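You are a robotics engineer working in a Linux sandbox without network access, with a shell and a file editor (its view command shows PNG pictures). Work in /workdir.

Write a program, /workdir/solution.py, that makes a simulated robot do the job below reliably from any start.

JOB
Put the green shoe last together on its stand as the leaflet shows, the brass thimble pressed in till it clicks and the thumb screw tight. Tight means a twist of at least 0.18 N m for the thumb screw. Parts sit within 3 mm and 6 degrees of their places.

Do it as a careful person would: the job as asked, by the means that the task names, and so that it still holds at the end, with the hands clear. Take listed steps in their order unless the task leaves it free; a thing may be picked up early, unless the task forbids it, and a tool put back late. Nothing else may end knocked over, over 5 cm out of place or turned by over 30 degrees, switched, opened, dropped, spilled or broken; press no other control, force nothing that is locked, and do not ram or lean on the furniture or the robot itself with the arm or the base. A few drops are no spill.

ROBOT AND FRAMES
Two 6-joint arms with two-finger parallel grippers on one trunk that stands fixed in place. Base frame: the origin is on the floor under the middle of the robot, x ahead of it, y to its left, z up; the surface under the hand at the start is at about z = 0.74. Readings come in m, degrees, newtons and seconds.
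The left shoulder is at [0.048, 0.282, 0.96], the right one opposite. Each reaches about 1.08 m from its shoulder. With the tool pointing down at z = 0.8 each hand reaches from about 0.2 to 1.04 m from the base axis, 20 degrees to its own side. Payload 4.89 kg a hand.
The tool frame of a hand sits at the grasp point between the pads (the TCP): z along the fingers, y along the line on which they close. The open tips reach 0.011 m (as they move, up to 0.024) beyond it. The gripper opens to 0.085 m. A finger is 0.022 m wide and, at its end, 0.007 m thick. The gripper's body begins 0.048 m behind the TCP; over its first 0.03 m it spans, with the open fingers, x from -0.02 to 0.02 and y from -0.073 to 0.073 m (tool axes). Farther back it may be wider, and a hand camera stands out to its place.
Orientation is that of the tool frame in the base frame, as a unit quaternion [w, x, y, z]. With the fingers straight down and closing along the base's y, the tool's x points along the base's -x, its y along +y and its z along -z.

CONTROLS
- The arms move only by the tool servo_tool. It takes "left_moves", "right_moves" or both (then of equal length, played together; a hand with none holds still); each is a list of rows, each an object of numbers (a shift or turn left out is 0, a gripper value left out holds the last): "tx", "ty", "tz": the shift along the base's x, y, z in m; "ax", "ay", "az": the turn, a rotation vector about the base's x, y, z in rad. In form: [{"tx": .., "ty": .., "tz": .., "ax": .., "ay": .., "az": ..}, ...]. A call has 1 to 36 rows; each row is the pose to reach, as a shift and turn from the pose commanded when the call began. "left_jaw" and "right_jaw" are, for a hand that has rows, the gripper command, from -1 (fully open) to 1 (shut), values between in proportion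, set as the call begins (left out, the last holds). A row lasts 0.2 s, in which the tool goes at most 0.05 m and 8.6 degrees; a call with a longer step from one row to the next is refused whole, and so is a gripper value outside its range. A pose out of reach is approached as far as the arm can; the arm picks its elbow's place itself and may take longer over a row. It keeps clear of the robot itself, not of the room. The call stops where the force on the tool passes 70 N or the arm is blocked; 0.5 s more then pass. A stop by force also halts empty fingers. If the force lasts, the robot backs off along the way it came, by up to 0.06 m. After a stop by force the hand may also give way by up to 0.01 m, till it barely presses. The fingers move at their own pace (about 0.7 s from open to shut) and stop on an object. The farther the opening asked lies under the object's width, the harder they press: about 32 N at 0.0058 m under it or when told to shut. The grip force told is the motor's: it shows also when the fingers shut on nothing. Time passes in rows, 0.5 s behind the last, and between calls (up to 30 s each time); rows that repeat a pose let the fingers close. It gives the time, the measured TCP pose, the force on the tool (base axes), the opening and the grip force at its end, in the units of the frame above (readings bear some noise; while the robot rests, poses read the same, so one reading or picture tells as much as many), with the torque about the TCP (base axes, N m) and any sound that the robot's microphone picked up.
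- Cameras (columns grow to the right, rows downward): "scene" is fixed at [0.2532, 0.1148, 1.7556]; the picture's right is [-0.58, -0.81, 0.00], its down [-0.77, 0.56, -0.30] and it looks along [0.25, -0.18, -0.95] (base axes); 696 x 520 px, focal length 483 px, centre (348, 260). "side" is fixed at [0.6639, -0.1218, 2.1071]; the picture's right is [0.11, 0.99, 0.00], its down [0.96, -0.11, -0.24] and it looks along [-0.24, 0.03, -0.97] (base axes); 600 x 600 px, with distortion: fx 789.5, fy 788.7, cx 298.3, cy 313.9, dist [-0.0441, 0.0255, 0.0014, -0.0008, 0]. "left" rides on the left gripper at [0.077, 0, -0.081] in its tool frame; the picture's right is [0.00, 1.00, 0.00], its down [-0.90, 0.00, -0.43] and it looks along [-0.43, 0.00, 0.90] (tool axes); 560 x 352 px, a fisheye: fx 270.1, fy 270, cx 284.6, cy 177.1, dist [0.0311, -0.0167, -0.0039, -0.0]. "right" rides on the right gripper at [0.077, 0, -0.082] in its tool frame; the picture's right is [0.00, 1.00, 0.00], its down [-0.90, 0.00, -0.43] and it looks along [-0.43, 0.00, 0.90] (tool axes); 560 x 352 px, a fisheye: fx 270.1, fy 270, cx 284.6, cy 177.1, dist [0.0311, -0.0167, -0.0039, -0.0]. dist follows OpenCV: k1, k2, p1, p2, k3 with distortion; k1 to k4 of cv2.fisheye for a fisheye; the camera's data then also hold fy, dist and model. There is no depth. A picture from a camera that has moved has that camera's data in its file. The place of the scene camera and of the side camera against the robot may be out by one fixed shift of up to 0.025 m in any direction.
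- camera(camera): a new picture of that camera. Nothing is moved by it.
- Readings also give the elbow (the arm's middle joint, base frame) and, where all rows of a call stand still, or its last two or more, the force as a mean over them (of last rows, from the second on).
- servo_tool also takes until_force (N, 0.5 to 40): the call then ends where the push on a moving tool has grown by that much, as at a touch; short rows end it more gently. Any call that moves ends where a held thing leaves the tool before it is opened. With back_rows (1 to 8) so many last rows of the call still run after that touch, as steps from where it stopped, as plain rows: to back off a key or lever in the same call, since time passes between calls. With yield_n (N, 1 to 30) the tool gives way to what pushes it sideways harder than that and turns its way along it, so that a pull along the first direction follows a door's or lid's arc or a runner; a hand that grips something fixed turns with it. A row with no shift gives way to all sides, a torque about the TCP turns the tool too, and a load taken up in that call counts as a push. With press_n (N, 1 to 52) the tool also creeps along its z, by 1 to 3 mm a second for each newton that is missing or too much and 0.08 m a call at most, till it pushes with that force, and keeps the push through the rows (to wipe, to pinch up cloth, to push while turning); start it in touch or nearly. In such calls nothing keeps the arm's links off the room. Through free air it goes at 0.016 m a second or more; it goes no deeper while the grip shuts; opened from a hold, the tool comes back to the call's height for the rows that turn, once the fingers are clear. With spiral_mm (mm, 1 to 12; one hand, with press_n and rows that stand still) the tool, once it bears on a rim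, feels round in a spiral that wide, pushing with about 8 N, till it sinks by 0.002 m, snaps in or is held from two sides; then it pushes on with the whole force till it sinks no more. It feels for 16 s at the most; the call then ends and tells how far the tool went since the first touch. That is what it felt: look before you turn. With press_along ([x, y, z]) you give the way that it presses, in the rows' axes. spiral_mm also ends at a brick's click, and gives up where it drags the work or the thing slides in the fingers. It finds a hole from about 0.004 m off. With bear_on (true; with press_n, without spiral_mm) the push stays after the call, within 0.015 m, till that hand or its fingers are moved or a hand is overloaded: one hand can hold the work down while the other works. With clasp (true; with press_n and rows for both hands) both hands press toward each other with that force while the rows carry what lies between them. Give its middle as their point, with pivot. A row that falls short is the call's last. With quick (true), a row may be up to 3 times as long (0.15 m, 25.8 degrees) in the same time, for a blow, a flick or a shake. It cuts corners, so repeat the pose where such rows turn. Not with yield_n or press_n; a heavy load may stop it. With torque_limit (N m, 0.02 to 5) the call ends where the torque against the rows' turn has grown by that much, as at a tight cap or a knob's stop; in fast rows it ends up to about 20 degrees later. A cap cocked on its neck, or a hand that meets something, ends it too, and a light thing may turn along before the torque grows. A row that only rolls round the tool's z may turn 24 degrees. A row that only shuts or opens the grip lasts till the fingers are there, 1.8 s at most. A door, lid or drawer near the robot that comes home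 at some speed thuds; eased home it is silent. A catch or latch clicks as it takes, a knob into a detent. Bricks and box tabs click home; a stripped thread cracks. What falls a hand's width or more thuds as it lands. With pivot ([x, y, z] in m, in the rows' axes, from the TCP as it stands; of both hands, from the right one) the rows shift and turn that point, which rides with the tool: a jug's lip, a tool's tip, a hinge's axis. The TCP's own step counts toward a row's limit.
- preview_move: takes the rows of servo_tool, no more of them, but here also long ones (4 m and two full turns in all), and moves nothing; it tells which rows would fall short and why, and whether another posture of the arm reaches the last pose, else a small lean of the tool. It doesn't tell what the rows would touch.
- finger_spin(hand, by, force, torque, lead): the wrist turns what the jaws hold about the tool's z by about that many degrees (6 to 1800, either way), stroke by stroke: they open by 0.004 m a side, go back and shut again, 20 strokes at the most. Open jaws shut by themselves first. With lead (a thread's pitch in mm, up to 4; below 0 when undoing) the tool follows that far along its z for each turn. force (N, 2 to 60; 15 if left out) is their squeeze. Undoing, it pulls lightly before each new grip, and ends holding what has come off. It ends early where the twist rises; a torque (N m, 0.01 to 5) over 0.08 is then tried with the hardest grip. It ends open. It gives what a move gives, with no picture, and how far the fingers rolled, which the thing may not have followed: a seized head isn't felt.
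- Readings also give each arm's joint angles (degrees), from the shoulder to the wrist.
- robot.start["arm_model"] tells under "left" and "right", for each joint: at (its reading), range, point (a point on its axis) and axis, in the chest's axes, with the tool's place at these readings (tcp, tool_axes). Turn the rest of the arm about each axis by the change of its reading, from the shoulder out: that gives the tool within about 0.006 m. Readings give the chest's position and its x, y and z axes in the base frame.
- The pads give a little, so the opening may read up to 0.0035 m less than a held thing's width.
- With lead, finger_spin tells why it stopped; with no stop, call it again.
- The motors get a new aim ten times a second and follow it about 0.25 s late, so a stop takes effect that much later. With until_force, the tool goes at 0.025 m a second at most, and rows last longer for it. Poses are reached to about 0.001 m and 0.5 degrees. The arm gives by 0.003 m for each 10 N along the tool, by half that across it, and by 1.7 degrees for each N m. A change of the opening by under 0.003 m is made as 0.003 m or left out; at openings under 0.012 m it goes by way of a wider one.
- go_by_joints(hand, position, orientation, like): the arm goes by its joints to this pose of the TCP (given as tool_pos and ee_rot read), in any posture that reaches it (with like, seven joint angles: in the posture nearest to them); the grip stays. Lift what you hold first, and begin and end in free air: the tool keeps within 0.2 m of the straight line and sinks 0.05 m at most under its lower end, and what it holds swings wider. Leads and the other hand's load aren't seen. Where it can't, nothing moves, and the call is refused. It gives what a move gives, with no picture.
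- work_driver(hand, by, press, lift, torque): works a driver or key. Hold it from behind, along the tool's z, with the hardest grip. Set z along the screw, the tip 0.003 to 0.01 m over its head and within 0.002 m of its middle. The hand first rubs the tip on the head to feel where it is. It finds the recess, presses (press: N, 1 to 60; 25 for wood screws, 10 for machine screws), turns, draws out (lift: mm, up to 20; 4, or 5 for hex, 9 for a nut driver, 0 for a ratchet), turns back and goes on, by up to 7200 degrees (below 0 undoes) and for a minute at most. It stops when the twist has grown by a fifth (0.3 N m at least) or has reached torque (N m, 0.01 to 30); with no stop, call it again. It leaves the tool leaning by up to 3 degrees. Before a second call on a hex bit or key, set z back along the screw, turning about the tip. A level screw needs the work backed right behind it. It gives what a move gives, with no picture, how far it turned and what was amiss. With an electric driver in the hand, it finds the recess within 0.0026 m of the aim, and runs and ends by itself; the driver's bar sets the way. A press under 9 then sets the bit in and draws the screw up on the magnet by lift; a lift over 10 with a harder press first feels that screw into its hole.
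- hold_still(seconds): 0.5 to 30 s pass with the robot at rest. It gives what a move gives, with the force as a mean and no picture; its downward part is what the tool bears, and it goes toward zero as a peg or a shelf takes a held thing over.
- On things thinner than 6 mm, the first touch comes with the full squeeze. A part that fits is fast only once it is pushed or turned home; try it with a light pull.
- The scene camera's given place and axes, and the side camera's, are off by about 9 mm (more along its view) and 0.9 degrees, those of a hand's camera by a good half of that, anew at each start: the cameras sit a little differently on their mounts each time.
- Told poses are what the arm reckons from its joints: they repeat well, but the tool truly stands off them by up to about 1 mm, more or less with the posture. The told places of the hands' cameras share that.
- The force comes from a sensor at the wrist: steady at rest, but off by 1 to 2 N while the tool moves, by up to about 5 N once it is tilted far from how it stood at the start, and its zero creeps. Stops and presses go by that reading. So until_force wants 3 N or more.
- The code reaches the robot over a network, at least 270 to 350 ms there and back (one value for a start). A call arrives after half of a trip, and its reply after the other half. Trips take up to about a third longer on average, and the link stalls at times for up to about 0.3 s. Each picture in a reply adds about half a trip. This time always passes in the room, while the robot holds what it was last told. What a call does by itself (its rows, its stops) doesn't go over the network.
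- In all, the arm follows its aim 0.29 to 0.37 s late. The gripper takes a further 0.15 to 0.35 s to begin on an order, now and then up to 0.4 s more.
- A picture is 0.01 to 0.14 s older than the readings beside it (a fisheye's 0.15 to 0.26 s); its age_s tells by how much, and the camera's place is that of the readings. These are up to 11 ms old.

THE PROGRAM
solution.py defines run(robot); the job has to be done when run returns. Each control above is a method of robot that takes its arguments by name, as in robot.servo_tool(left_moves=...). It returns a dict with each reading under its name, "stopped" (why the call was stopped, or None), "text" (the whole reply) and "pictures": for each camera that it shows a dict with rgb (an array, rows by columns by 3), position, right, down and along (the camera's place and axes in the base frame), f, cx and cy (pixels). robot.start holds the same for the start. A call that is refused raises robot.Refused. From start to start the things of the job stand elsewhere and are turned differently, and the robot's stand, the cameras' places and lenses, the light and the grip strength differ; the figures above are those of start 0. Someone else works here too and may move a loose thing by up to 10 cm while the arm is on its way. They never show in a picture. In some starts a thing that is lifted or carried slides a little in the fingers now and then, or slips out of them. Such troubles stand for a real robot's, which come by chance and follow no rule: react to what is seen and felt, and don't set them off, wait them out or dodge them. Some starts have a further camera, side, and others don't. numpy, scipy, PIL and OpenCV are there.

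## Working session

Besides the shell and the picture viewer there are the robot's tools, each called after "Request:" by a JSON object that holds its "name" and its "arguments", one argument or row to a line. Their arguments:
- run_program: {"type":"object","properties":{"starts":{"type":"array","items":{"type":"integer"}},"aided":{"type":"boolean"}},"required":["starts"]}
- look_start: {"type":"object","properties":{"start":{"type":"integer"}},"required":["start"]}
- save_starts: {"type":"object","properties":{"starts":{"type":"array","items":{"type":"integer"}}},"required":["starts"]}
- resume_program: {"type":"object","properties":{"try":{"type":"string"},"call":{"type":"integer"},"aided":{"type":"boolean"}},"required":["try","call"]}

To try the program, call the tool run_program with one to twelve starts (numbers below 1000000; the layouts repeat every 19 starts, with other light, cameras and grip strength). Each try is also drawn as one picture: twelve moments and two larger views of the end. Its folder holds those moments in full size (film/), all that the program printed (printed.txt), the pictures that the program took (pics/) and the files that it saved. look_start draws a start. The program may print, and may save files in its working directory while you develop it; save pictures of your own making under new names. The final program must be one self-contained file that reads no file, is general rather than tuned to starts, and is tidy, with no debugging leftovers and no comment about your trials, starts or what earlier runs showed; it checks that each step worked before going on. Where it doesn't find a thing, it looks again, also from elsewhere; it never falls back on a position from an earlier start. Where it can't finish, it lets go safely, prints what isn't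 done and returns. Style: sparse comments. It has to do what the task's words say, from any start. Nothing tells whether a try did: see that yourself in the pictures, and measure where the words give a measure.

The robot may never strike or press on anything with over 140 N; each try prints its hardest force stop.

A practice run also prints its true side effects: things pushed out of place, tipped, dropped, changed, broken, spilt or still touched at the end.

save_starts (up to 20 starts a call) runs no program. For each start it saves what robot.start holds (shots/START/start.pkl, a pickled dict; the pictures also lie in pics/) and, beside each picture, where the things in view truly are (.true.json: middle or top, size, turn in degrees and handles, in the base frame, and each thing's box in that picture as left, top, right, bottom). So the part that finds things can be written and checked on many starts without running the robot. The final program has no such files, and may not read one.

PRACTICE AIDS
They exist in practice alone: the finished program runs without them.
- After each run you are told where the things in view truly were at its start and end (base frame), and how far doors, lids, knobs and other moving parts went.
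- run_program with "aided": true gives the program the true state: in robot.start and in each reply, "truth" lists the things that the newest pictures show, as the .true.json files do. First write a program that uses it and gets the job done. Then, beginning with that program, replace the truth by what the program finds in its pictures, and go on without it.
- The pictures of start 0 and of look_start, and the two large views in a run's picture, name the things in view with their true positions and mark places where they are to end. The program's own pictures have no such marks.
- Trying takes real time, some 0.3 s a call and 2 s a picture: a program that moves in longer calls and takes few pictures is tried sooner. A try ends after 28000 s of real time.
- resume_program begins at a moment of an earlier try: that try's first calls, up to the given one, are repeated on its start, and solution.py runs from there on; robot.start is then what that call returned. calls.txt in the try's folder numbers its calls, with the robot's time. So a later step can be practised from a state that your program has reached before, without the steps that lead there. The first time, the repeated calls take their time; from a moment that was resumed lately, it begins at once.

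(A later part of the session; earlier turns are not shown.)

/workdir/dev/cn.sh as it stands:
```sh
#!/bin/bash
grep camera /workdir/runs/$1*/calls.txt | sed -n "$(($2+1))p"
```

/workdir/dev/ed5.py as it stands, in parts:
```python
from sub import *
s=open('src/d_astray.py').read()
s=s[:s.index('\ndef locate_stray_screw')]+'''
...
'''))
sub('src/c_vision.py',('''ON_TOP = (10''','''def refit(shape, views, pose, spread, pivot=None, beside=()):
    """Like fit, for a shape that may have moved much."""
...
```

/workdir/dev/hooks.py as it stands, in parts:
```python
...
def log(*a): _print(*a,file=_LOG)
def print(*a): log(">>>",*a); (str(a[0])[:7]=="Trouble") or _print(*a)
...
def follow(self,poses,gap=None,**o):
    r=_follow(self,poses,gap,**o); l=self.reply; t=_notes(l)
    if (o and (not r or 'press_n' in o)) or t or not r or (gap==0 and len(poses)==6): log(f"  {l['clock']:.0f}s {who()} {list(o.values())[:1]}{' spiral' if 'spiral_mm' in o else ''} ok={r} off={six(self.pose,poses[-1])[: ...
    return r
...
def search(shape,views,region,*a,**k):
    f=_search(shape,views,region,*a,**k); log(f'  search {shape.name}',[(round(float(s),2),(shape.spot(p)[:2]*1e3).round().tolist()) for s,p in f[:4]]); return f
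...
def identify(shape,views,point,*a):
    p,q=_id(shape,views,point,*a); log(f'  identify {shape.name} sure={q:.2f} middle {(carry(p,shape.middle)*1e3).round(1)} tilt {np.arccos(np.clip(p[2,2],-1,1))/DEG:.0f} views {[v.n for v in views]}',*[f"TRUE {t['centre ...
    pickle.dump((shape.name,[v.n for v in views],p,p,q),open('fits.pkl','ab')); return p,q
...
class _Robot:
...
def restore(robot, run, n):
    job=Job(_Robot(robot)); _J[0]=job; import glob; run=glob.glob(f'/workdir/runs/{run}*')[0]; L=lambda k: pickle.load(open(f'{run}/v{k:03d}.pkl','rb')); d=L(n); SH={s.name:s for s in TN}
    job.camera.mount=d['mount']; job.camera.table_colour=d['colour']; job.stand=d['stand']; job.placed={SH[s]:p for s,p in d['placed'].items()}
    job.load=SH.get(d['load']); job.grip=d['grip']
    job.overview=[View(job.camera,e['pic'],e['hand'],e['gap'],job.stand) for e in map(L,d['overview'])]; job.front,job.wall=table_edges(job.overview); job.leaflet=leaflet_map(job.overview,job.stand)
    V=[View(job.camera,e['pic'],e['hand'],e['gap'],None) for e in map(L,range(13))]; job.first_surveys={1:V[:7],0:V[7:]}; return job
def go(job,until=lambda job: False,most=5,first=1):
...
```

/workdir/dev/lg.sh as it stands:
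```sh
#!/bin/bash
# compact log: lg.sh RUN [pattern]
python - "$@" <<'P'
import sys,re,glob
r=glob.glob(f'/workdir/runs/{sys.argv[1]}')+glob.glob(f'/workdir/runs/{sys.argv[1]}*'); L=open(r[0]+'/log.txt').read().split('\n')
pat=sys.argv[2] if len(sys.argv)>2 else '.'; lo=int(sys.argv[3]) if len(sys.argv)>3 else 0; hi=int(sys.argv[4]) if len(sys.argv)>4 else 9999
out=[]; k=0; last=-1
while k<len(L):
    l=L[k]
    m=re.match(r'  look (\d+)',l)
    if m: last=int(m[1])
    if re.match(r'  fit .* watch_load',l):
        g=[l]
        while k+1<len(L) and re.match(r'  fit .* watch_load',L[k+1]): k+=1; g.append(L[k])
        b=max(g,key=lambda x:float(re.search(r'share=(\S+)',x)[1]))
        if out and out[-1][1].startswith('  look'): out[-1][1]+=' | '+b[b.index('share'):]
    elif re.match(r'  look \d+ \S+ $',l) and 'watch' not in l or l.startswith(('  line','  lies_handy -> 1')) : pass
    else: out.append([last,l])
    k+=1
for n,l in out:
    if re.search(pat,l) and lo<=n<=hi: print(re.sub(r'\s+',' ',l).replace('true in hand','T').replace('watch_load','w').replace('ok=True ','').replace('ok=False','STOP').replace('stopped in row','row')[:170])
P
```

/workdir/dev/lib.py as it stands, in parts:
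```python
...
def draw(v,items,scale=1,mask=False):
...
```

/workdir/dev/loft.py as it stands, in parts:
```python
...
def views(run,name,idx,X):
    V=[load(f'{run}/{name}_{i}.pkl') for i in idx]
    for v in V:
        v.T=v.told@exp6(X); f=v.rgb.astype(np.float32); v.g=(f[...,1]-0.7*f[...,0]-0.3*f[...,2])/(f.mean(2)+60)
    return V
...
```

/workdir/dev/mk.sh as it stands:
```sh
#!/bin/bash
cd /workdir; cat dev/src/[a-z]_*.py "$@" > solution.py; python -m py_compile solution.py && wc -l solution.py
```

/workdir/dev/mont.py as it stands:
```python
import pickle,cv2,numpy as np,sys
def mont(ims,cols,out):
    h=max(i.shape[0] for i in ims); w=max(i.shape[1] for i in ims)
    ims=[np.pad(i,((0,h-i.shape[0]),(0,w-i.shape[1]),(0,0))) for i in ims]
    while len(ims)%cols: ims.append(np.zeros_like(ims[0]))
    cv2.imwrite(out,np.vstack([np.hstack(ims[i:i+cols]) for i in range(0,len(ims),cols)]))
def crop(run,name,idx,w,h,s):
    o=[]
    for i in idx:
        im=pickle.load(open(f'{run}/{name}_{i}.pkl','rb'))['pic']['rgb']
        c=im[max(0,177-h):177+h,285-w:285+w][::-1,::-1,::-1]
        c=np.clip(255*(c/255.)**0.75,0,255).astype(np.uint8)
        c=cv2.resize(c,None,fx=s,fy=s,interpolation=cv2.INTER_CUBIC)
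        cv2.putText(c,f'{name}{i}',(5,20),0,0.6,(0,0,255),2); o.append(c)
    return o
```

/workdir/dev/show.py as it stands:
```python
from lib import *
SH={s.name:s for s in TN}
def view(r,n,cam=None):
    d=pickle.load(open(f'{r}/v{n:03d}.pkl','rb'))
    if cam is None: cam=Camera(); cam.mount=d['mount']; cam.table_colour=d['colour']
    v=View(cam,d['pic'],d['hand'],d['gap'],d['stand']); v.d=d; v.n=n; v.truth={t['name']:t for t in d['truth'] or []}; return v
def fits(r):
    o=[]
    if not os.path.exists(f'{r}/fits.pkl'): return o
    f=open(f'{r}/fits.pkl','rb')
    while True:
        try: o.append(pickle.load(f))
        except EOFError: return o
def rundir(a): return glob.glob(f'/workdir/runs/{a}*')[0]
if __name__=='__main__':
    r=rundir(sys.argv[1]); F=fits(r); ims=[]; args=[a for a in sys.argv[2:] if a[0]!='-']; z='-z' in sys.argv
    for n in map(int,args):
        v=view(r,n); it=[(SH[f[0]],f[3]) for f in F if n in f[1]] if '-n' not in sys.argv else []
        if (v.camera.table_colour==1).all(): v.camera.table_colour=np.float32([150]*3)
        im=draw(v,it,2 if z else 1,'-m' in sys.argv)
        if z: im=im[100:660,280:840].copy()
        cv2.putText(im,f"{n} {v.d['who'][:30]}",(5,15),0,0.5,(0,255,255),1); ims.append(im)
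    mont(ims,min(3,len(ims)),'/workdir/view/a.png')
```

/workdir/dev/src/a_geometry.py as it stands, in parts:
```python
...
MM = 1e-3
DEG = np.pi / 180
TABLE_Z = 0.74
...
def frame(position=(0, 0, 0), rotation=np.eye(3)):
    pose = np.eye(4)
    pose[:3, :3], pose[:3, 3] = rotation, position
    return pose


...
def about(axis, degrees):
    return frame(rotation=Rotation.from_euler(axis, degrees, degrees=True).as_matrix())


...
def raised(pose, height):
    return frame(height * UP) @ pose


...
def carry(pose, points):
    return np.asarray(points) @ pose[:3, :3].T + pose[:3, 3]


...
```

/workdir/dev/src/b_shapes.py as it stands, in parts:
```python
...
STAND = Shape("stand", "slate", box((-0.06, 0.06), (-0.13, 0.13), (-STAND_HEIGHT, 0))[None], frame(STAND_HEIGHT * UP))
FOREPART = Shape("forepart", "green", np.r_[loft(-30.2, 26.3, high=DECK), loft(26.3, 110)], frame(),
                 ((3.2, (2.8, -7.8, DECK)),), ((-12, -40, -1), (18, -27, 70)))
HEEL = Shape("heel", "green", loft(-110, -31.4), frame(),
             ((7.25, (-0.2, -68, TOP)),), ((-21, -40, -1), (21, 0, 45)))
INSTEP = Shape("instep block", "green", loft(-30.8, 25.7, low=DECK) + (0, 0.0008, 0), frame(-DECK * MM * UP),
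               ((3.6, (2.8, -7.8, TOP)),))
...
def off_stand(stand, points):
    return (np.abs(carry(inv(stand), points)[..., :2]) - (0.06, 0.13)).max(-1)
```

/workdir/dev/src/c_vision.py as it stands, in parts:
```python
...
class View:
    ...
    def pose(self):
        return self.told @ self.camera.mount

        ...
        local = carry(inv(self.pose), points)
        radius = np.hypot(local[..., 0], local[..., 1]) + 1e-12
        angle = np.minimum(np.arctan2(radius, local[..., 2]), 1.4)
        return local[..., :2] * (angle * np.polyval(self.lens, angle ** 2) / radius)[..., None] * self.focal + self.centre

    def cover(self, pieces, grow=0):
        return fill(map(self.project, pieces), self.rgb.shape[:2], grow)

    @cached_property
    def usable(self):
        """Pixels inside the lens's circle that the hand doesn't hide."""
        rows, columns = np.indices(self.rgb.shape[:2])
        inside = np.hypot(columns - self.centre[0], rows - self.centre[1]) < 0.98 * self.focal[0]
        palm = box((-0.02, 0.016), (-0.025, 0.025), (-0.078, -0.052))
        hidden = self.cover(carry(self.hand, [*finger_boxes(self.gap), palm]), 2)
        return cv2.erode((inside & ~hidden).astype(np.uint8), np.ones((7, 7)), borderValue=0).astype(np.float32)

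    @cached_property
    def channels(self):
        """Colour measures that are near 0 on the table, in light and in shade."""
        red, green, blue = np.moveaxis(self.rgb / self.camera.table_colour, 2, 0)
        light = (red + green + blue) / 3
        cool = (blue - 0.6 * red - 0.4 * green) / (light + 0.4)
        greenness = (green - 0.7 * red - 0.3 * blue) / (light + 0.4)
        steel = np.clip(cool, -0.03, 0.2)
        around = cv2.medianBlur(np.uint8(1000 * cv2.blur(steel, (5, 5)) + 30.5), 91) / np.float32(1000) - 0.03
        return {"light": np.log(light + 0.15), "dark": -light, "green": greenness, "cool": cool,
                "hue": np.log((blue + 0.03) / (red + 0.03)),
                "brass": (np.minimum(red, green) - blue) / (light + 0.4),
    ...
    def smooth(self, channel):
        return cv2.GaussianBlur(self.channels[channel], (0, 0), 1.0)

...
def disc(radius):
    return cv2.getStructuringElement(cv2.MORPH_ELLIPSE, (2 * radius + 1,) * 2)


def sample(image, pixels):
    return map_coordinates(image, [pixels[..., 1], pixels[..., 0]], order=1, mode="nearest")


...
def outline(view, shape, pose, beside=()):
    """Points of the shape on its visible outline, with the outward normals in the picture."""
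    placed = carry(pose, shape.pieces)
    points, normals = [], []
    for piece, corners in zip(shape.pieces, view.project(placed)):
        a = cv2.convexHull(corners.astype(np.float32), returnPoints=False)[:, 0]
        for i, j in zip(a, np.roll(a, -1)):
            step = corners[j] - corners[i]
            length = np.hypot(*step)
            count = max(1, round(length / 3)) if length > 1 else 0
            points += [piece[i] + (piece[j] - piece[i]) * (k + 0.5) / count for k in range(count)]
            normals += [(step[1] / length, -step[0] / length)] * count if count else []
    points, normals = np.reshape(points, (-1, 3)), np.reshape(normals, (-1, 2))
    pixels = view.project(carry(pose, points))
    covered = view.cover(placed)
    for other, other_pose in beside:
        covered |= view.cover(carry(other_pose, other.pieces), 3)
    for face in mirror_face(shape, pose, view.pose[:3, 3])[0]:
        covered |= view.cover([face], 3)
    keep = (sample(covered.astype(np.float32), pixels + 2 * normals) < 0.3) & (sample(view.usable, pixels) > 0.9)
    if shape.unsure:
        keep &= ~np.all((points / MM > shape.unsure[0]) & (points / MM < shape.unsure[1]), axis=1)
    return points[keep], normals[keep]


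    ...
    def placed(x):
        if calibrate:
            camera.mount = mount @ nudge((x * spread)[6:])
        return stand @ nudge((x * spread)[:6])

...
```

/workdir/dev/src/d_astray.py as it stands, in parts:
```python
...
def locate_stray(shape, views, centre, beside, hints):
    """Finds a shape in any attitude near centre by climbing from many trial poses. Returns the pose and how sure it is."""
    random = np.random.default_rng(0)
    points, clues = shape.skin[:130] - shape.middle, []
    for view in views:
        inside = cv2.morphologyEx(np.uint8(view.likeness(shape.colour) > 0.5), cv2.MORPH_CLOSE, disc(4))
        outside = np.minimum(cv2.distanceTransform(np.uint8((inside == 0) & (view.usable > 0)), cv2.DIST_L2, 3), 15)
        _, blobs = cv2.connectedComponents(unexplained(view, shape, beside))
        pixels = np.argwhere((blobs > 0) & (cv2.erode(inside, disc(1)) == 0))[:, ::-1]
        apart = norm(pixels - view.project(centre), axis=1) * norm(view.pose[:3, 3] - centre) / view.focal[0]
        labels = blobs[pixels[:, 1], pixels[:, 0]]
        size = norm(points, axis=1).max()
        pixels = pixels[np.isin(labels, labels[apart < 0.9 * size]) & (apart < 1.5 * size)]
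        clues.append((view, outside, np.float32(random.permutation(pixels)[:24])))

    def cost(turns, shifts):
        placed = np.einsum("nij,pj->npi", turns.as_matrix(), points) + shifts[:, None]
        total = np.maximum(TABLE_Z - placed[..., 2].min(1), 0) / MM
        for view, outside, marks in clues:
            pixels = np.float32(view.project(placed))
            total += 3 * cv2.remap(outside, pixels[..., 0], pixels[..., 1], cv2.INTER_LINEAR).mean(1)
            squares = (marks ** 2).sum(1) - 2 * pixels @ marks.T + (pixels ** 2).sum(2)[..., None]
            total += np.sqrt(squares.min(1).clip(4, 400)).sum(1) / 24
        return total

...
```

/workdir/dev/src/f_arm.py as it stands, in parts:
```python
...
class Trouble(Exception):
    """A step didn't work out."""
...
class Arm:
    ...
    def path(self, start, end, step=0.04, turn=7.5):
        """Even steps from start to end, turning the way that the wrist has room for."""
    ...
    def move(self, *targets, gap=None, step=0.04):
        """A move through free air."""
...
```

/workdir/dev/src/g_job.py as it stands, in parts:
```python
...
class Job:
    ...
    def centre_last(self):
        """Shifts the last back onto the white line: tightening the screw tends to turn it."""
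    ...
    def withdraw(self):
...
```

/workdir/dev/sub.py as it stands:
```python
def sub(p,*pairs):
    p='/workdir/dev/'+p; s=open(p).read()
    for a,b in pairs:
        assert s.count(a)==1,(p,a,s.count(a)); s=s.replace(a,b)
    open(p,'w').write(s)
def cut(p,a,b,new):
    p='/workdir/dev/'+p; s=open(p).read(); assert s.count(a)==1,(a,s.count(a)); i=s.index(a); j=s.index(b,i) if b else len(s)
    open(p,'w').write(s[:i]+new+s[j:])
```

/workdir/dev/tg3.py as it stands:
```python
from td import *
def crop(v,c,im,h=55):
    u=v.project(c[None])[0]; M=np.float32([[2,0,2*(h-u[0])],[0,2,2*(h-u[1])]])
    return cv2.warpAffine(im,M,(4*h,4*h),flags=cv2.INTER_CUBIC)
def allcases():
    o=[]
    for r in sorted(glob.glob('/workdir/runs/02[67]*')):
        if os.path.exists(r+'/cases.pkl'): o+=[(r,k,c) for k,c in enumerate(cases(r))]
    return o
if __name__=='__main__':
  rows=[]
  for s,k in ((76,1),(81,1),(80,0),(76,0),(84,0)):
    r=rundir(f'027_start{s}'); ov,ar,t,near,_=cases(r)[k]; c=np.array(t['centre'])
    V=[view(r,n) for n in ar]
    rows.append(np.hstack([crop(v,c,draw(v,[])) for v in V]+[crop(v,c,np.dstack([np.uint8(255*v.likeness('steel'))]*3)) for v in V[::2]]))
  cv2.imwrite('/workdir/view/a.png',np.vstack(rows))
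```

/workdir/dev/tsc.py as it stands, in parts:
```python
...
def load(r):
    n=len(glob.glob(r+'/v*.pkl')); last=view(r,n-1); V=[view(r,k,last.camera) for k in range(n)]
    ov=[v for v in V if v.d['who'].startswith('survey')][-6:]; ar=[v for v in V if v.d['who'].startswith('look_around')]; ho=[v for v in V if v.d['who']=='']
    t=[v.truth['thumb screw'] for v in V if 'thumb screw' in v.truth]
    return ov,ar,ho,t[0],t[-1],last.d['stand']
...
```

View /workdir/view/a.png

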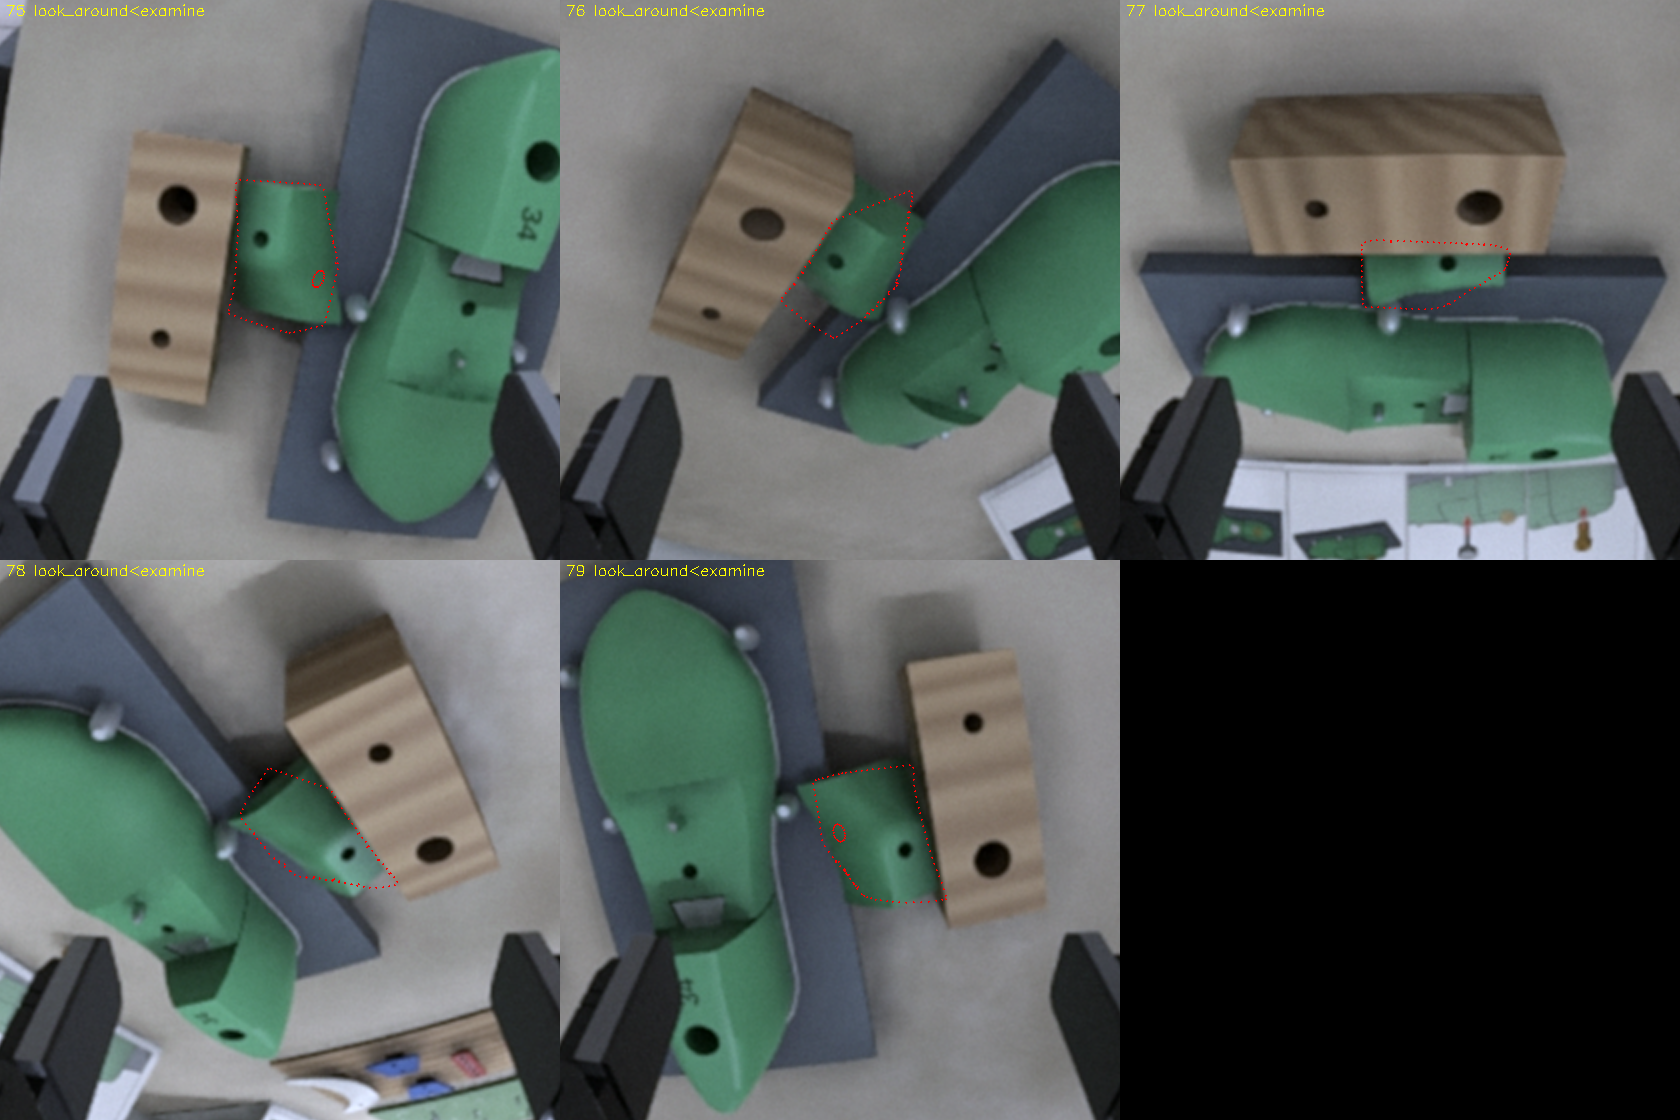

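```bash
cd /workdir/dev && cat lib.py | head -40; cat tg5.py | head -40; cat r9.py
```

```text
import glob,pickle,sys,time,os
exec(''.join(open(f).read() for f in sorted(glob.glob('/workdir/dev/src/[a-z]_*.py'))))
sys.path.insert(0,'/workdir/dev')
from mont import mont
np.set_printoptions(suppress=True,linewidth=200,precision=4)
def oldview(cam,f):
    d=pickle.load(open(f,'rb')); l=d['last']; q=l['right_ee_rot']
    v=View(cam,d['pic'],frame(l['right_tool_pos'],Rotation.from_quat(q[1:]+q[:1]).as_matrix()),l['right_finger_gap']); v.truth={t['name']:t for t in d['truth'] or []}; return v
TN={STAND:'last stand',FOREPART:'last forepart',HEEL:'last heel',INSTEP:'instep block',THIMBLE:'last thimble',SCREW:'thumb screw'}
def draw(v,items,scale=1,mask=False):
    im=np.clip(v.rgb/v.camera.table_colour*150,0,255).astype(np.uint8)[...,::-1].copy()
    if mask: im[v.usable<.5,2]=160
    im=cv2.resize(im,None,fx=scale,fy=scale,interpolation=cv2.INTER_CUBIC)
    for sh,p in items:
        for src in (outline,hole_rims):
            for q in v.project(carry(p,src(v,sh,p)[0])): cv2.circle(im,tuple(np.round(((q+.5)*scale-.5)*16).astype(int).tolist()),8 if scale>1 else 1,(0,0,255),-1,shift=4)
    return im
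from tg3 import *
for r,k,c in allcases():
    ov,ar,t,near=c[:4]; tc=np.array(t['centre']); cam=view(r,ov[0]).camera
    O=[view(r,n,cam) for n in ov]; d=O[0].d; st=d['stand']; others=[(SH[n],p) for n,p in d['placed'].items()]
    out=f"{r[-11:]}#{k} tilt {t['tilt']}"
    if len(c)>4:
        for v,n in zip(O,c[4]): v.earlier=view(r,n,cam)
        P=stray_points(SCREW,O,near,0.18,others,True); lf=leaflet_map(O,st)
        P=[p for p in P if lf(on_table(p))<0.005]
        out+=f" cands {[round(norm((p-tc)[:2])*1e3) for p in P[:5]]}"
    V=[view(r,n,cam) for n in ar]
    if not V: print(out,'no views'); continue
    C=stray_points(SCREW,V,tc,0.04,others)
    if not C: print(out,'no centre'); continue
    ce=C[0]; out+=f" centre {((ce-tc)*1e3).round()}"
    H=[('stray',SCREW,locate_stray(SCREW,V,ce,others)[0])]
    for z in (TABLE_Z,st[2,3]):
        for f,nm in ((SCREW,'lie'),(UPENDED,'up')):
            if z==TABLE_Z or off_stand(st,ce)<0.005: H.append((nm+('T' if z==TABLE_Z else 'S'),f,sweep(f,V,np.r_[ce[:2],z],0.02)[0][1]))
    print(out)
    print('     ',' | '.join(f"{nm} a={agreement(f,V,p):.2f} e={norm(carry(p,SCREW.middle)-tc)*1e3:.0f} t={np.arccos(np.clip(p[2,2],-1,1))/DEG:.0f}" for nm,f,p in H))
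_rng=np.random.default_rng(2)
_lg=Job.let_go
def let_go(self):
    if self.load: log('  let go tilt',round(np.arccos((self.arm.pose@self.grip)[2,2])/DEG))
    _lg(self)
Job.let_go=let_go
def run(robot):
    job=restore(robot,'027_start76',19); job.survey(0)
    for shape,pitch,roll,h in ((FOREPART,-75,0,0.2),(FOREPART,-60,50,0.16),(FOREPART,-85,0,0.28)):
      for k in range(3):
        try:
            job.fetch(shape); log('RESULT got it')
            if k: break
            a=job.arm; p=frame((0.42,-0.36,0.77+h))@tool((0,0,0),90 if pitch<=0 else -90,pitch)@about('x',-roll)
            job.travel(p); a.jaws(0.085); job.load=None; job.astray[shape]=p[:3,3]; job.rise(); job.survey(0)
        except (Trouble,robot.Refused) as t: log('RESULT',t); job.free_hand(); job.survey(k%2)
      job.free_hand(); job.survey(0)
```

```bash
cd /workdir/dev && cat > ti.py <<'EOF'
# regression of identify on all logged cases: ti.py OUT [names]
from show import *
import re,multiprocessing as mp
def cases():
    o=[]
    for r in sorted(glob.glob('/workdir/runs/0[2-9]*')):
        if not os.path.exists(r+'/log.txt'): continue
        near=None; k=0
        for l in open(r+'/log.txt'):
            m=re.match(r'  stray_points (.*) near \[(.*?)\]',l)
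            if m: near=np.array(m[2].split(),float)*MM
            m=re.match(r'  identify (.*) sure=(\S+) middle \[(.*?)\] tilt (\d+) views \[(.*?)\](?: TRUE \[(.*?)\] tilt (\d+))?',l)
            if m and near is not None:
                k+=1
                if '033_start99' in r and k>5: continue
                o.append((r,m[1],near,[int(x) for x in m[5].split(',')],m[6] and np.array(m[6].split(','),float),m[7]))
    return o
def one(c):
    cv2.setNumThreads(1)
    r,name,near,ns,tc,tt=c; cam=view(r,ns[0]).camera; V=[view(r,n,cam) for n in ns]; d=V[0].d; sh=SH[name]
    if d['stand'] is None: return None
    others=[(SH[n],p) for n,p in d['placed'].items() if n!=name]
    p,q=identify(sh,V,near,frame((5,5,5)),others)
    return (r[-11:],name,ns[0]),(round(float(q),2),carry(p,sh.middle),round(np.arccos(np.clip(p[2,2],-1,1))/DEG),tc,tt,p)
if __name__=='__main__':
    C=[c for c in cases() if len(sys.argv)<3 or re.search(sys.argv[2],c[1]+c[0])]
    R=dict(x for x in mp.Pool(os.cpu_count()).map(one,C,1) if x); pickle.dump(R,open(f'/tmp/{sys.argv[1]}.pkl','wb')); print(len(R))
EOF
cat > tic.py <<'EOF'
import pickle,sys,numpy as np
A,B=(pickle.load(open(f'/tmp/{n}.pkl','rb')) for n in sys.argv[1:3]); same=0
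for k in B:
    if k not in A: continue
    a,b=A[k],B[k]; e=lambda x: '?' if x[3] is None else round(np.linalg.norm(x[1]-x[3])*1e3)
    if abs(a[0]-b[0])<0.08 and np.linalg.norm(a[1]-b[1])<0.003 and abs(a[2]-b[2])<6: same+=1; continue
    print(k,f'sure {a[0]}->{b[0]} err {e(a)}->{e(b)} tilt {a[2]}->{b[2]} true {a[4]}',(b[1]*1e3).round() if b[3] is None else '')
print('same',same)
EOF
nproc; export OMP_NUM_THREADS=1 OPENBLAS_NUM_THREADS=1; time python ti.py old
```

```text
2
85
real	2m34.244s
user	4m56.220s
sys	0m5.281s
```

```bash
cd /workdir/dev && cat > /tmp/w.py <<'EOF'
import sys; sys.path.insert(0,'/workdir/dev')
from show import *
ims=[]
for r in ['033_start92','033_start93','033_start94','033_start95','033_start96','033_start97','033_start98','033_start100','033_start101','032_start86','032_start88','025_start']:
    r=rundir(r); v=view(r,16); 
    wood=cv2.morphologyEx(np.uint8((v.smooth('cool')<-0.07)&(v.smooth('green')<0.0)&(v.smooth('brass')<0.22)),cv2.MORPH_OPEN,disc(3))
    im=draw(v,[]); im[cv2.morphologyEx(wood,cv2.MORPH_GRADIENT,disc(1))>0]=(0,0,255); ims.append(im)
mont(ims,3,'/workdir/view/a.png')
EOF
python /tmp/w.py
```

```text
(no output)
```

View /workdir/view/a.png

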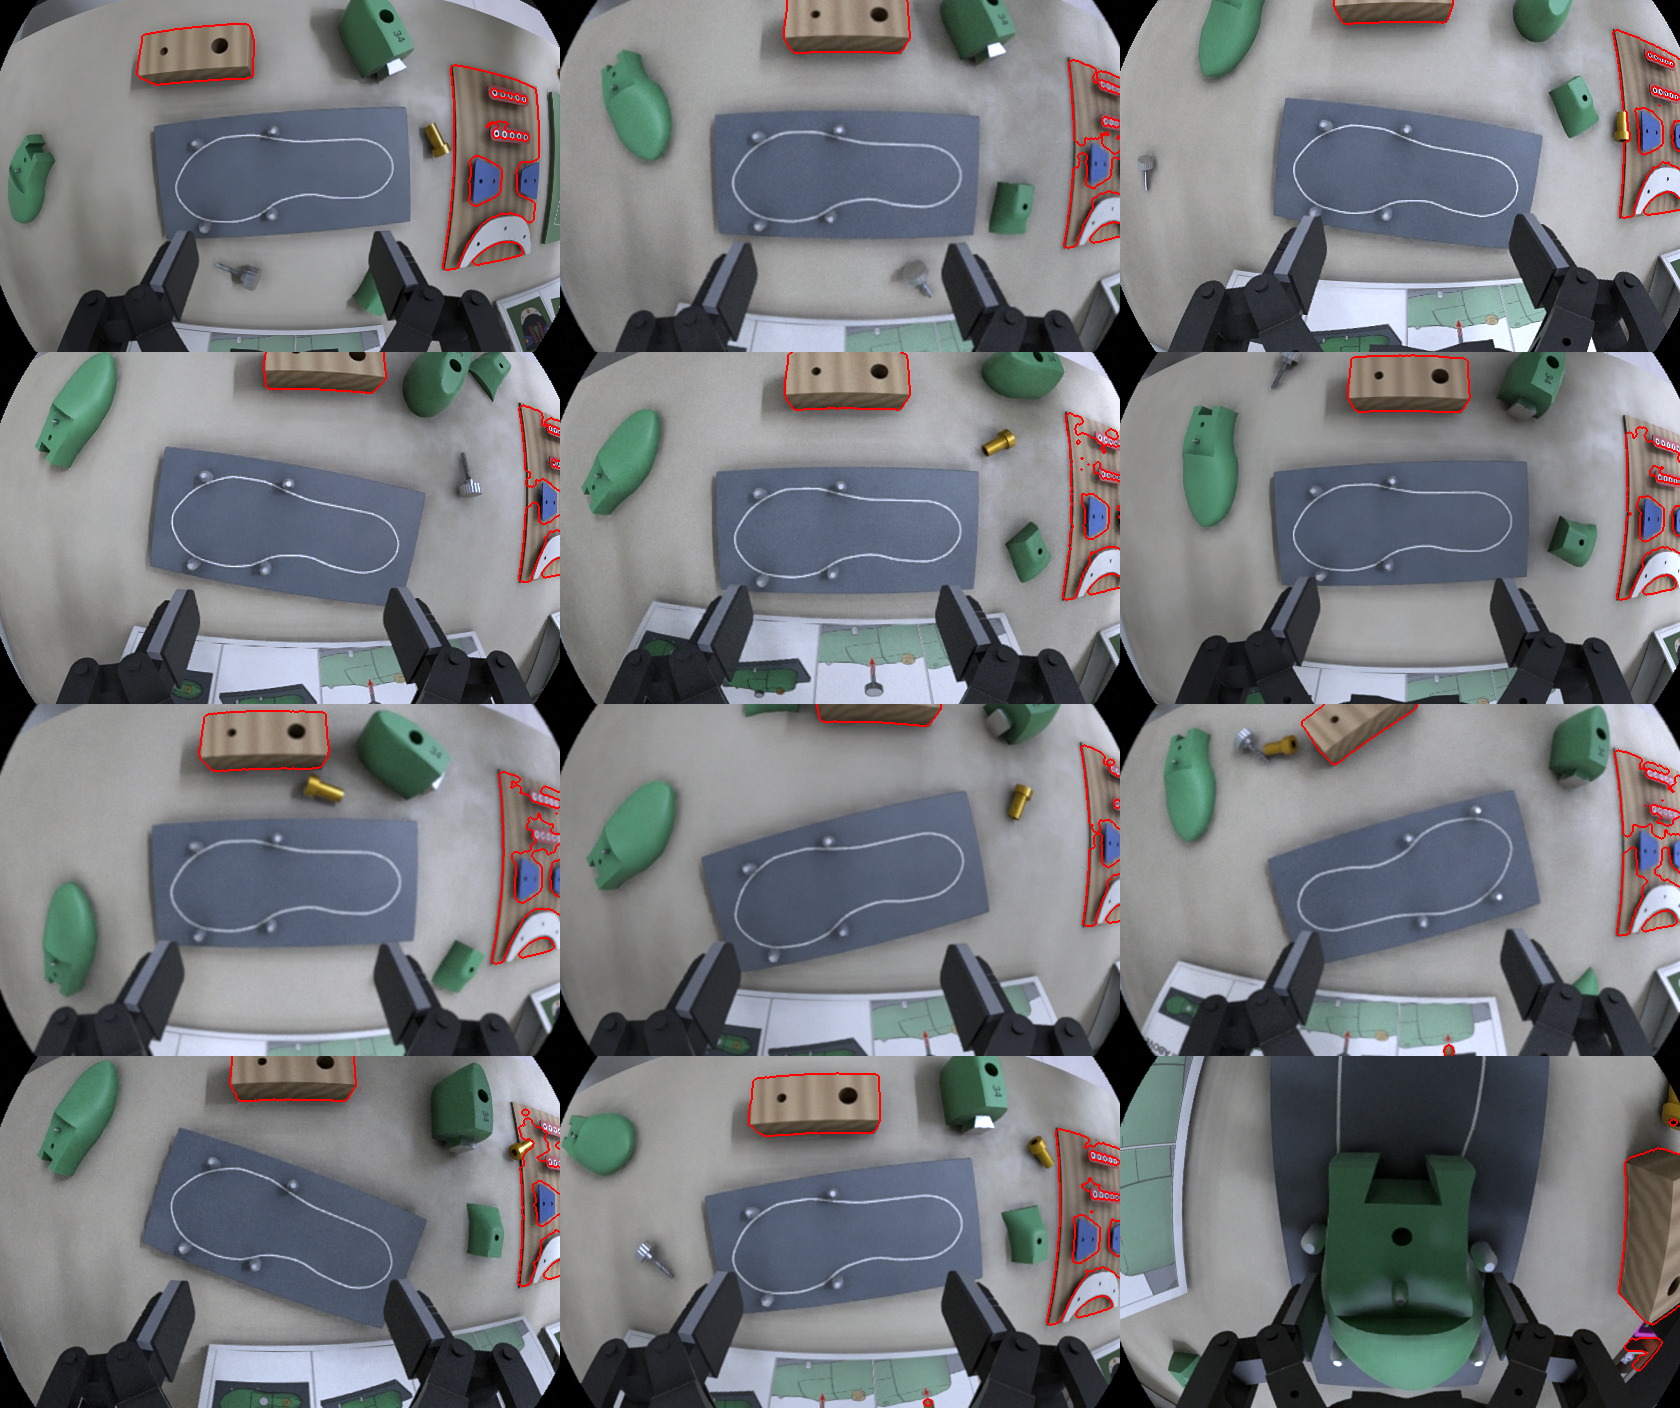

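```bash
cd /workdir/dev && cat > /tmp/e3.py <<'EOF'
from sub import *
sub('src/c_vision.py',
 ('''    @cached_property
    def changed(self):''','''    @cached_property
    def wood(self):
        """Pixels of the parts block, behind which a thing may be hidden."""
        warm = (self.smooth("cool") < -0.07) & (self.smooth("green") < 0) & (self.smooth("brass") < 0.22)
        return np.float32(cv2.morphologyEx(np.uint8(warm), cv2.MORPH_OPEN, disc(3)))

    def behind_stand(self, points):
        eye, top = self.pose[:3, 3], self.stand[2, 3] - 0.003
        crossing = eye + (points - eye) * (top - eye[2]) / (points[..., 2:] - eye[2])
        return (points[..., 2] < top) & (off_stand(self.stand, crossing) < 0)

    @cached_property
    def changed(self):'''),
 ('''    if shape.unsure:
''','''    if shape is not STAND:
        keep &= (sample(view.wood, pixels - 3 * normals) < 0.5) & ~view.behind_stand(carry(pose, points))
    if shape.unsure:
'''))
sub('src/d_astray.py',
 ('''        outside = np.minimum(cv2.distanceTransform(np.uint8((inside == 0) & (view.usable > 0)), cv2.DIST_L2, 3), 15)
''','''        outside = cv2.distanceTransform(np.uint8((inside == 0) & (view.usable > 0)), cv2.DIST_L2, 3)
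        outside = np.minimum(outside, 15 - 14.5 * view.wood)
'''),
 ('''        total = np.maximum(TABLE_Z - placed[..., 2].min(1), 0) / MM
''','''        sunk = np.minimum(stand[2, 3] - placed[..., 2], -off_stand(stand, placed))
        total = np.maximum(TABLE_Z - placed[..., 2], sunk).max(1).clip(0) / MM
'''),
 ('''            total += 3 * cv2.remap(outside, pixels[..., 0], pixels[..., 1], cv2.INTER_LINEAR).mean(1)
''','''            misses = cv2.remap(outside, pixels[..., 0], pixels[..., 1], cv2.INTER_LINEAR)
            total += 3 * np.minimum(misses, 15 - 14.5 * view.behind_stand(placed)).mean(1)
'''),
 ('''    random = np.random.default_rng(0)
''','''    random, stand = np.random.default_rng(0), views[0].stand
'''))
EOF
PYTHONPATH=. python /tmp/e3.py; export OMP_NUM_THREADS=1 OPENBLAS_NUM_THREADS=1; time python ti.py new; python tic.py old new
```

```text
85
('031_start76', 'forepart', 81) sure 0.0->0.01 err 916->938 tilt 123->107 true 161 
('032_start87', 'thumb screw', 176) sure 0.23->0.15 err 909->910 tilt 128->104 true 75 
('032_start87', 'thumb screw', 195) sure 0.22->0.21 err 661->656 tilt 71->141 true 75 
('032_start87', 'thumb screw', 242) sure 0.29->0.27 err 663->676 tilt 84->118 true 75 
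('032_start87', 'thumb screw', 247) sure 0.23->0.16 err 896->914 tilt 21->102 true 75 
('032_start87', 'thumb screw', 295) sure 0.24->0.15 err 904->911 tilt 141->109 true 75 
('032_start88', 'thumb screw', 126) sure 0.32->0.26 err 339->349 tilt 115->75 true 110 
('032_start90', 'thimble', 57) sure 0.81->0.93 err 2->2 tilt 83->83 true 82 
('032_start91', 'thimble', 77) sure 0.85->0.94 err 2->2 tilt 83->83 true 82 
('033_start99', 'instep block', 75) sure 0.17->0.88 err ?->? tilt 48->26 true None [422. -27. 764.]
('033_start99', 'instep block', 94) sure 0.33->0.88 err ?->? tilt 126->26 true None [422. -27. 765.]
same 74
real	3m46.595s
user	6m48.812s
sys	0m7.056s
```

```bash
cd /workdir/dev && ./cn.sh 033_start99 66; cat > r11.py <<'EOF'
def run(robot):
    job=restore(robot,'033_start99',66); job.astray[INSTEP]=np.array([0.499,-0.032,0.857])
    go(job,lambda j: INSTEP in j.placed,4); job.withdraw()
EOF
./mk.sh dev/hooks.py dev/r11.py
```

```text
204 418.3 s camera
1689 solution.py
```

Request:
{"name": "resume_program", "arguments": {
  "try": "033_start99",
  "call": 204,
  "aided": true
}}

```text
start 99: the program ran to its end; ended at 723 s after 147 calls; force stops 0; side effects: none; picture: runs/034_start99/film.png
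truly, at the start (base frame, m): last stand middle [0.501, -0.04, 0.757], turned 179.0 degrees; last forepart middle [0.467, -0.363, 0.762], turned 99.0 degrees; last heel middle [0.382, 0.1, 0.77], turned -13.0 degrees; instep block middle [0.598, 0.178, 0.753], turned 163.0 degrees; last thimble middle [0.629, 0.023, 0.749], turned -22.0 degrees; thumb screw middle [0.294, 0.115, 0.749], turned -146.0 degrees; toe cap middle [0.582, 0.33, 0.757], turned -90.0 degrees; side panel middle [0.507, 0.286, 0.757], turned -90.0 degrees; side panel middle [0.507, 0.374, 0.757], turned 90.0 degrees; overlay board middle [0.495, 0.33, 0.748], turned -90.0 degrees; eyestay middle [0.45, 0.33, 0.757], turned 0.0 degrees; leaflet middle [0.784, -0.04, 0.873], turned -90.0 degrees; leaflet middle [0.783, 0.57, 0.873], turned -90.0 degrees; eyestay middle [0.4, 0.33, 0.757], turned 0.0 degrees; stitching pallet middle [0.49, 0.57, 0.752], turned -90.0 degrees
truly, at the end (base frame, m): last stand middle [0.501, -0.04, 0.757], turned 179.0 degrees; last forepart middle [0.502, -0.079, 0.78], turned 177.0 degrees; last heel middle [0.504, 0.026, 0.788], turned 178.0 degrees; instep block middle [0.501, -0.036, 0.804], turned 178.0 degrees; last thimble middle [0.629, 0.023, 0.749], turned -22.0 degrees; thumb screw middle [0.294, 0.115, 0.749], turned -146.0 degrees; clamp button middle [0.33, 0.51, 0.746], turned -90.0 degrees; stitching pallet middle [0.49, 0.57, 0.752], turned -90.0 degrees; side panel middle [0.507, 0.374, 0.757], turned 90.0 degrees; eyestay middle [0.4, 0.33, 0.757], turned 0.0 degrees; eyestay middle [0.45, 0.33, 0.757], turned 0.0 degrees; overlay board middle [0.495, 0.33, 0.748], turned -90.0 degrees; toe cap middle [0.582, 0.33, 0.757], turned -90.0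 degrees; mesh vamp middle [0.49, 0.82, 0.759], turned -90.0 degrees; side panel middle [0.507, 0.286, 0.757], turned -90.0 degrees; vamp rest middle [0.485, 0.82, 0.748], turned -90.0 degrees
```

```bash
cd /workdir/dev && ./lg.sh 034 . | head -50
```

```text
 locate instep block sure=0.93 at [ 376.6 -226.9 740. ] yaw 45.0 moved 2
 536s close_on<take_part [] off=[-0.1 0. 0.1] z=0.7635 F=[-0.6, 0.2, 0.6] gap=0.046 
 fit instep block take_part<fetch share=0.92 change=[ 1. -0.2 0.1 0. -0. -0.4] 
 look 16 w<take_part T [ 8.9 -2.9 10.8] tilt 0 yaw-hand 90 | share=0.94 change=[-0.1 0.7 0.2 0.4 -0. 0.1] 
 look 17 w<fit_part T [ 9.1 -2.6 15.9] tilt 5 yaw-hand 90 | share=0.34 change=[-0.8 0.5 -6.3 -2. -0.4 -0.1] 
>>> Trouble: the instep block sits askew in the fingers
 lane from [500. -33.] to [ 392. -252.] yaw 125 room 0.096 hands 719 0.2s
 562s put_down<free_hand [4] STOP off=[ 0.7 -0.3 11.6] z=0.7729 F=[0.0, 0.2, 2.0] gap=0.0392 
 fit stand inspect<work share=1.00 change=[-0. 0.1 -2.5 -0.1 0. 0. ] on stand=[-0. 0.1 -2.5 -0.1 0. 0. ]
 fit forepart inspect<work share=0.84 change=[-0. -0.1 0. -0. 0.1 0. ] on stand=[ 0.2 -1. 0.9 0.2 0.2 -1.3]
 fit heel inspect<work share=0.90 change=[-0.1 0. 0.1 -0.1 0. -0.2] on stand=[-2.2 -1.6 1. -0.4 0. -0.5]
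 stray_points instep block near [ 375. -227. 740.] [[376.0, -228.0, 750.0]]
 stray_points instep block near [ 376. -228. 750.] [[376.0, -228.0, 750.0]]
 identify instep block sure=0.97 middle [ 376.5 -225.8 754.4] tilt 1 views [26, 27, 28, 29, 30] TRUE [0.376, -0.226, 0.753] tilt 0
 locate instep block sure=0.92 at [ 376.8 -225.4 740. ] yaw -43.3 moved 1
 654s close_on<take_part [] off=[0. 0. 0.1] z=0.7638 F=[-0.1, 0.3, 0.7] gap=0.046 
 fit instep block take_part<fetch share=0.86 change=[-0.3 0.6 0. 0. -0. -0.2] 
 look 33 w<take_part T [-6. 3. 10.9] tilt 0 yaw-hand -89 | share=0.89 change=[ 0.1 -0.3 -0.1 0.1 -0. 0.2] 
 look 34 w<fit_part T [-6.1 2.1 11.1] tilt 0 yaw-hand -90 | share=0.68 change=[-0.6 -0.1 -0.4 0.1 -0.5 -0.1] 
 678s lower_home<g [6] STOP off=[ 0.2 -0.4 2.6] z=0.8151 F=[-0.5, 0.0, 1.1] gap=0.046 
 look 35 w<lower_home T [-5.7 2.7 10.1] tilt 0 yaw-hand -90 | share=0.67 change=[-0. 0.3 -1.9 -3.4 -0.2 0.3] 
 lower_home -> 1.0
 fit stand inspect<fit_part share=1.00 change=[ 0.1 -0. -2.6 -0.1 0. -0. ] on stand=[ 0.1 -0. -2.6 -0.1 0. -0. ]
 fit forepart inspect<fit_part share=0.86 change=[ 0.7 -0.9 0.3 -0.1 -0. -0.8] on stand=[ 0.7 -1.9 1.2 0.1 0.2 -2.1]
 fit heel inspect<fit_part share=0.92 change=[ 0.1 -0.4 0.2 -0. 0. -0.3] on stand=[-2.2 -2. 1.2 -0.4 0. -0.8]
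 fit instep block inspect<fit_part share=0.88 change=[ 0.3 -1.4 -0.4 0. 0. 0.1] on stand=[-0.9 -2.4 0.4 0. 0. -1.3]
```

```bash
cd /workdir/dev && cat > r12.py <<'EOF'
_convey=Job.convey; _D={FOREPART:1,HEEL:1,INSTEP:2}; _rng=np.random.default_rng()
def convey(self,target):
    s=self.load
    if not _D.get(s) or sys._getframe(1).f_code.co_name!='fit_part': return _convey(self,target)
    _D[s]-=1
    k=1 if s is INSTEP else 0.6
    p=frame((k*_rng.uniform(-0.05,0.015),k*_rng.uniform(-0.04,0.04),0.012))@target@about('y',_rng.uniform(-12,12))
    _convey(self,p); self.arm.follow([p]*6,0.085); self.arm.move(raised(p,0.06)); self.arm.reply['stopped']='left the tool'; raise Trouble('DROP '+s.name)
Job.convey=convey
def run(robot):
    job=Job(_Robot(robot)); go(job,lambda j: INSTEP in j.placed and FOREPART in j.placed and HEEL in j.placed,12,0)
    try: job.centre_last()
    except Exception as e: print('Trouble',e)
    job.withdraw(); print('placed',[s.name for s in job.placed])
EOF
./mk.sh dev/hooks.py dev/r12.py
```

```text
1700 solution.py
```

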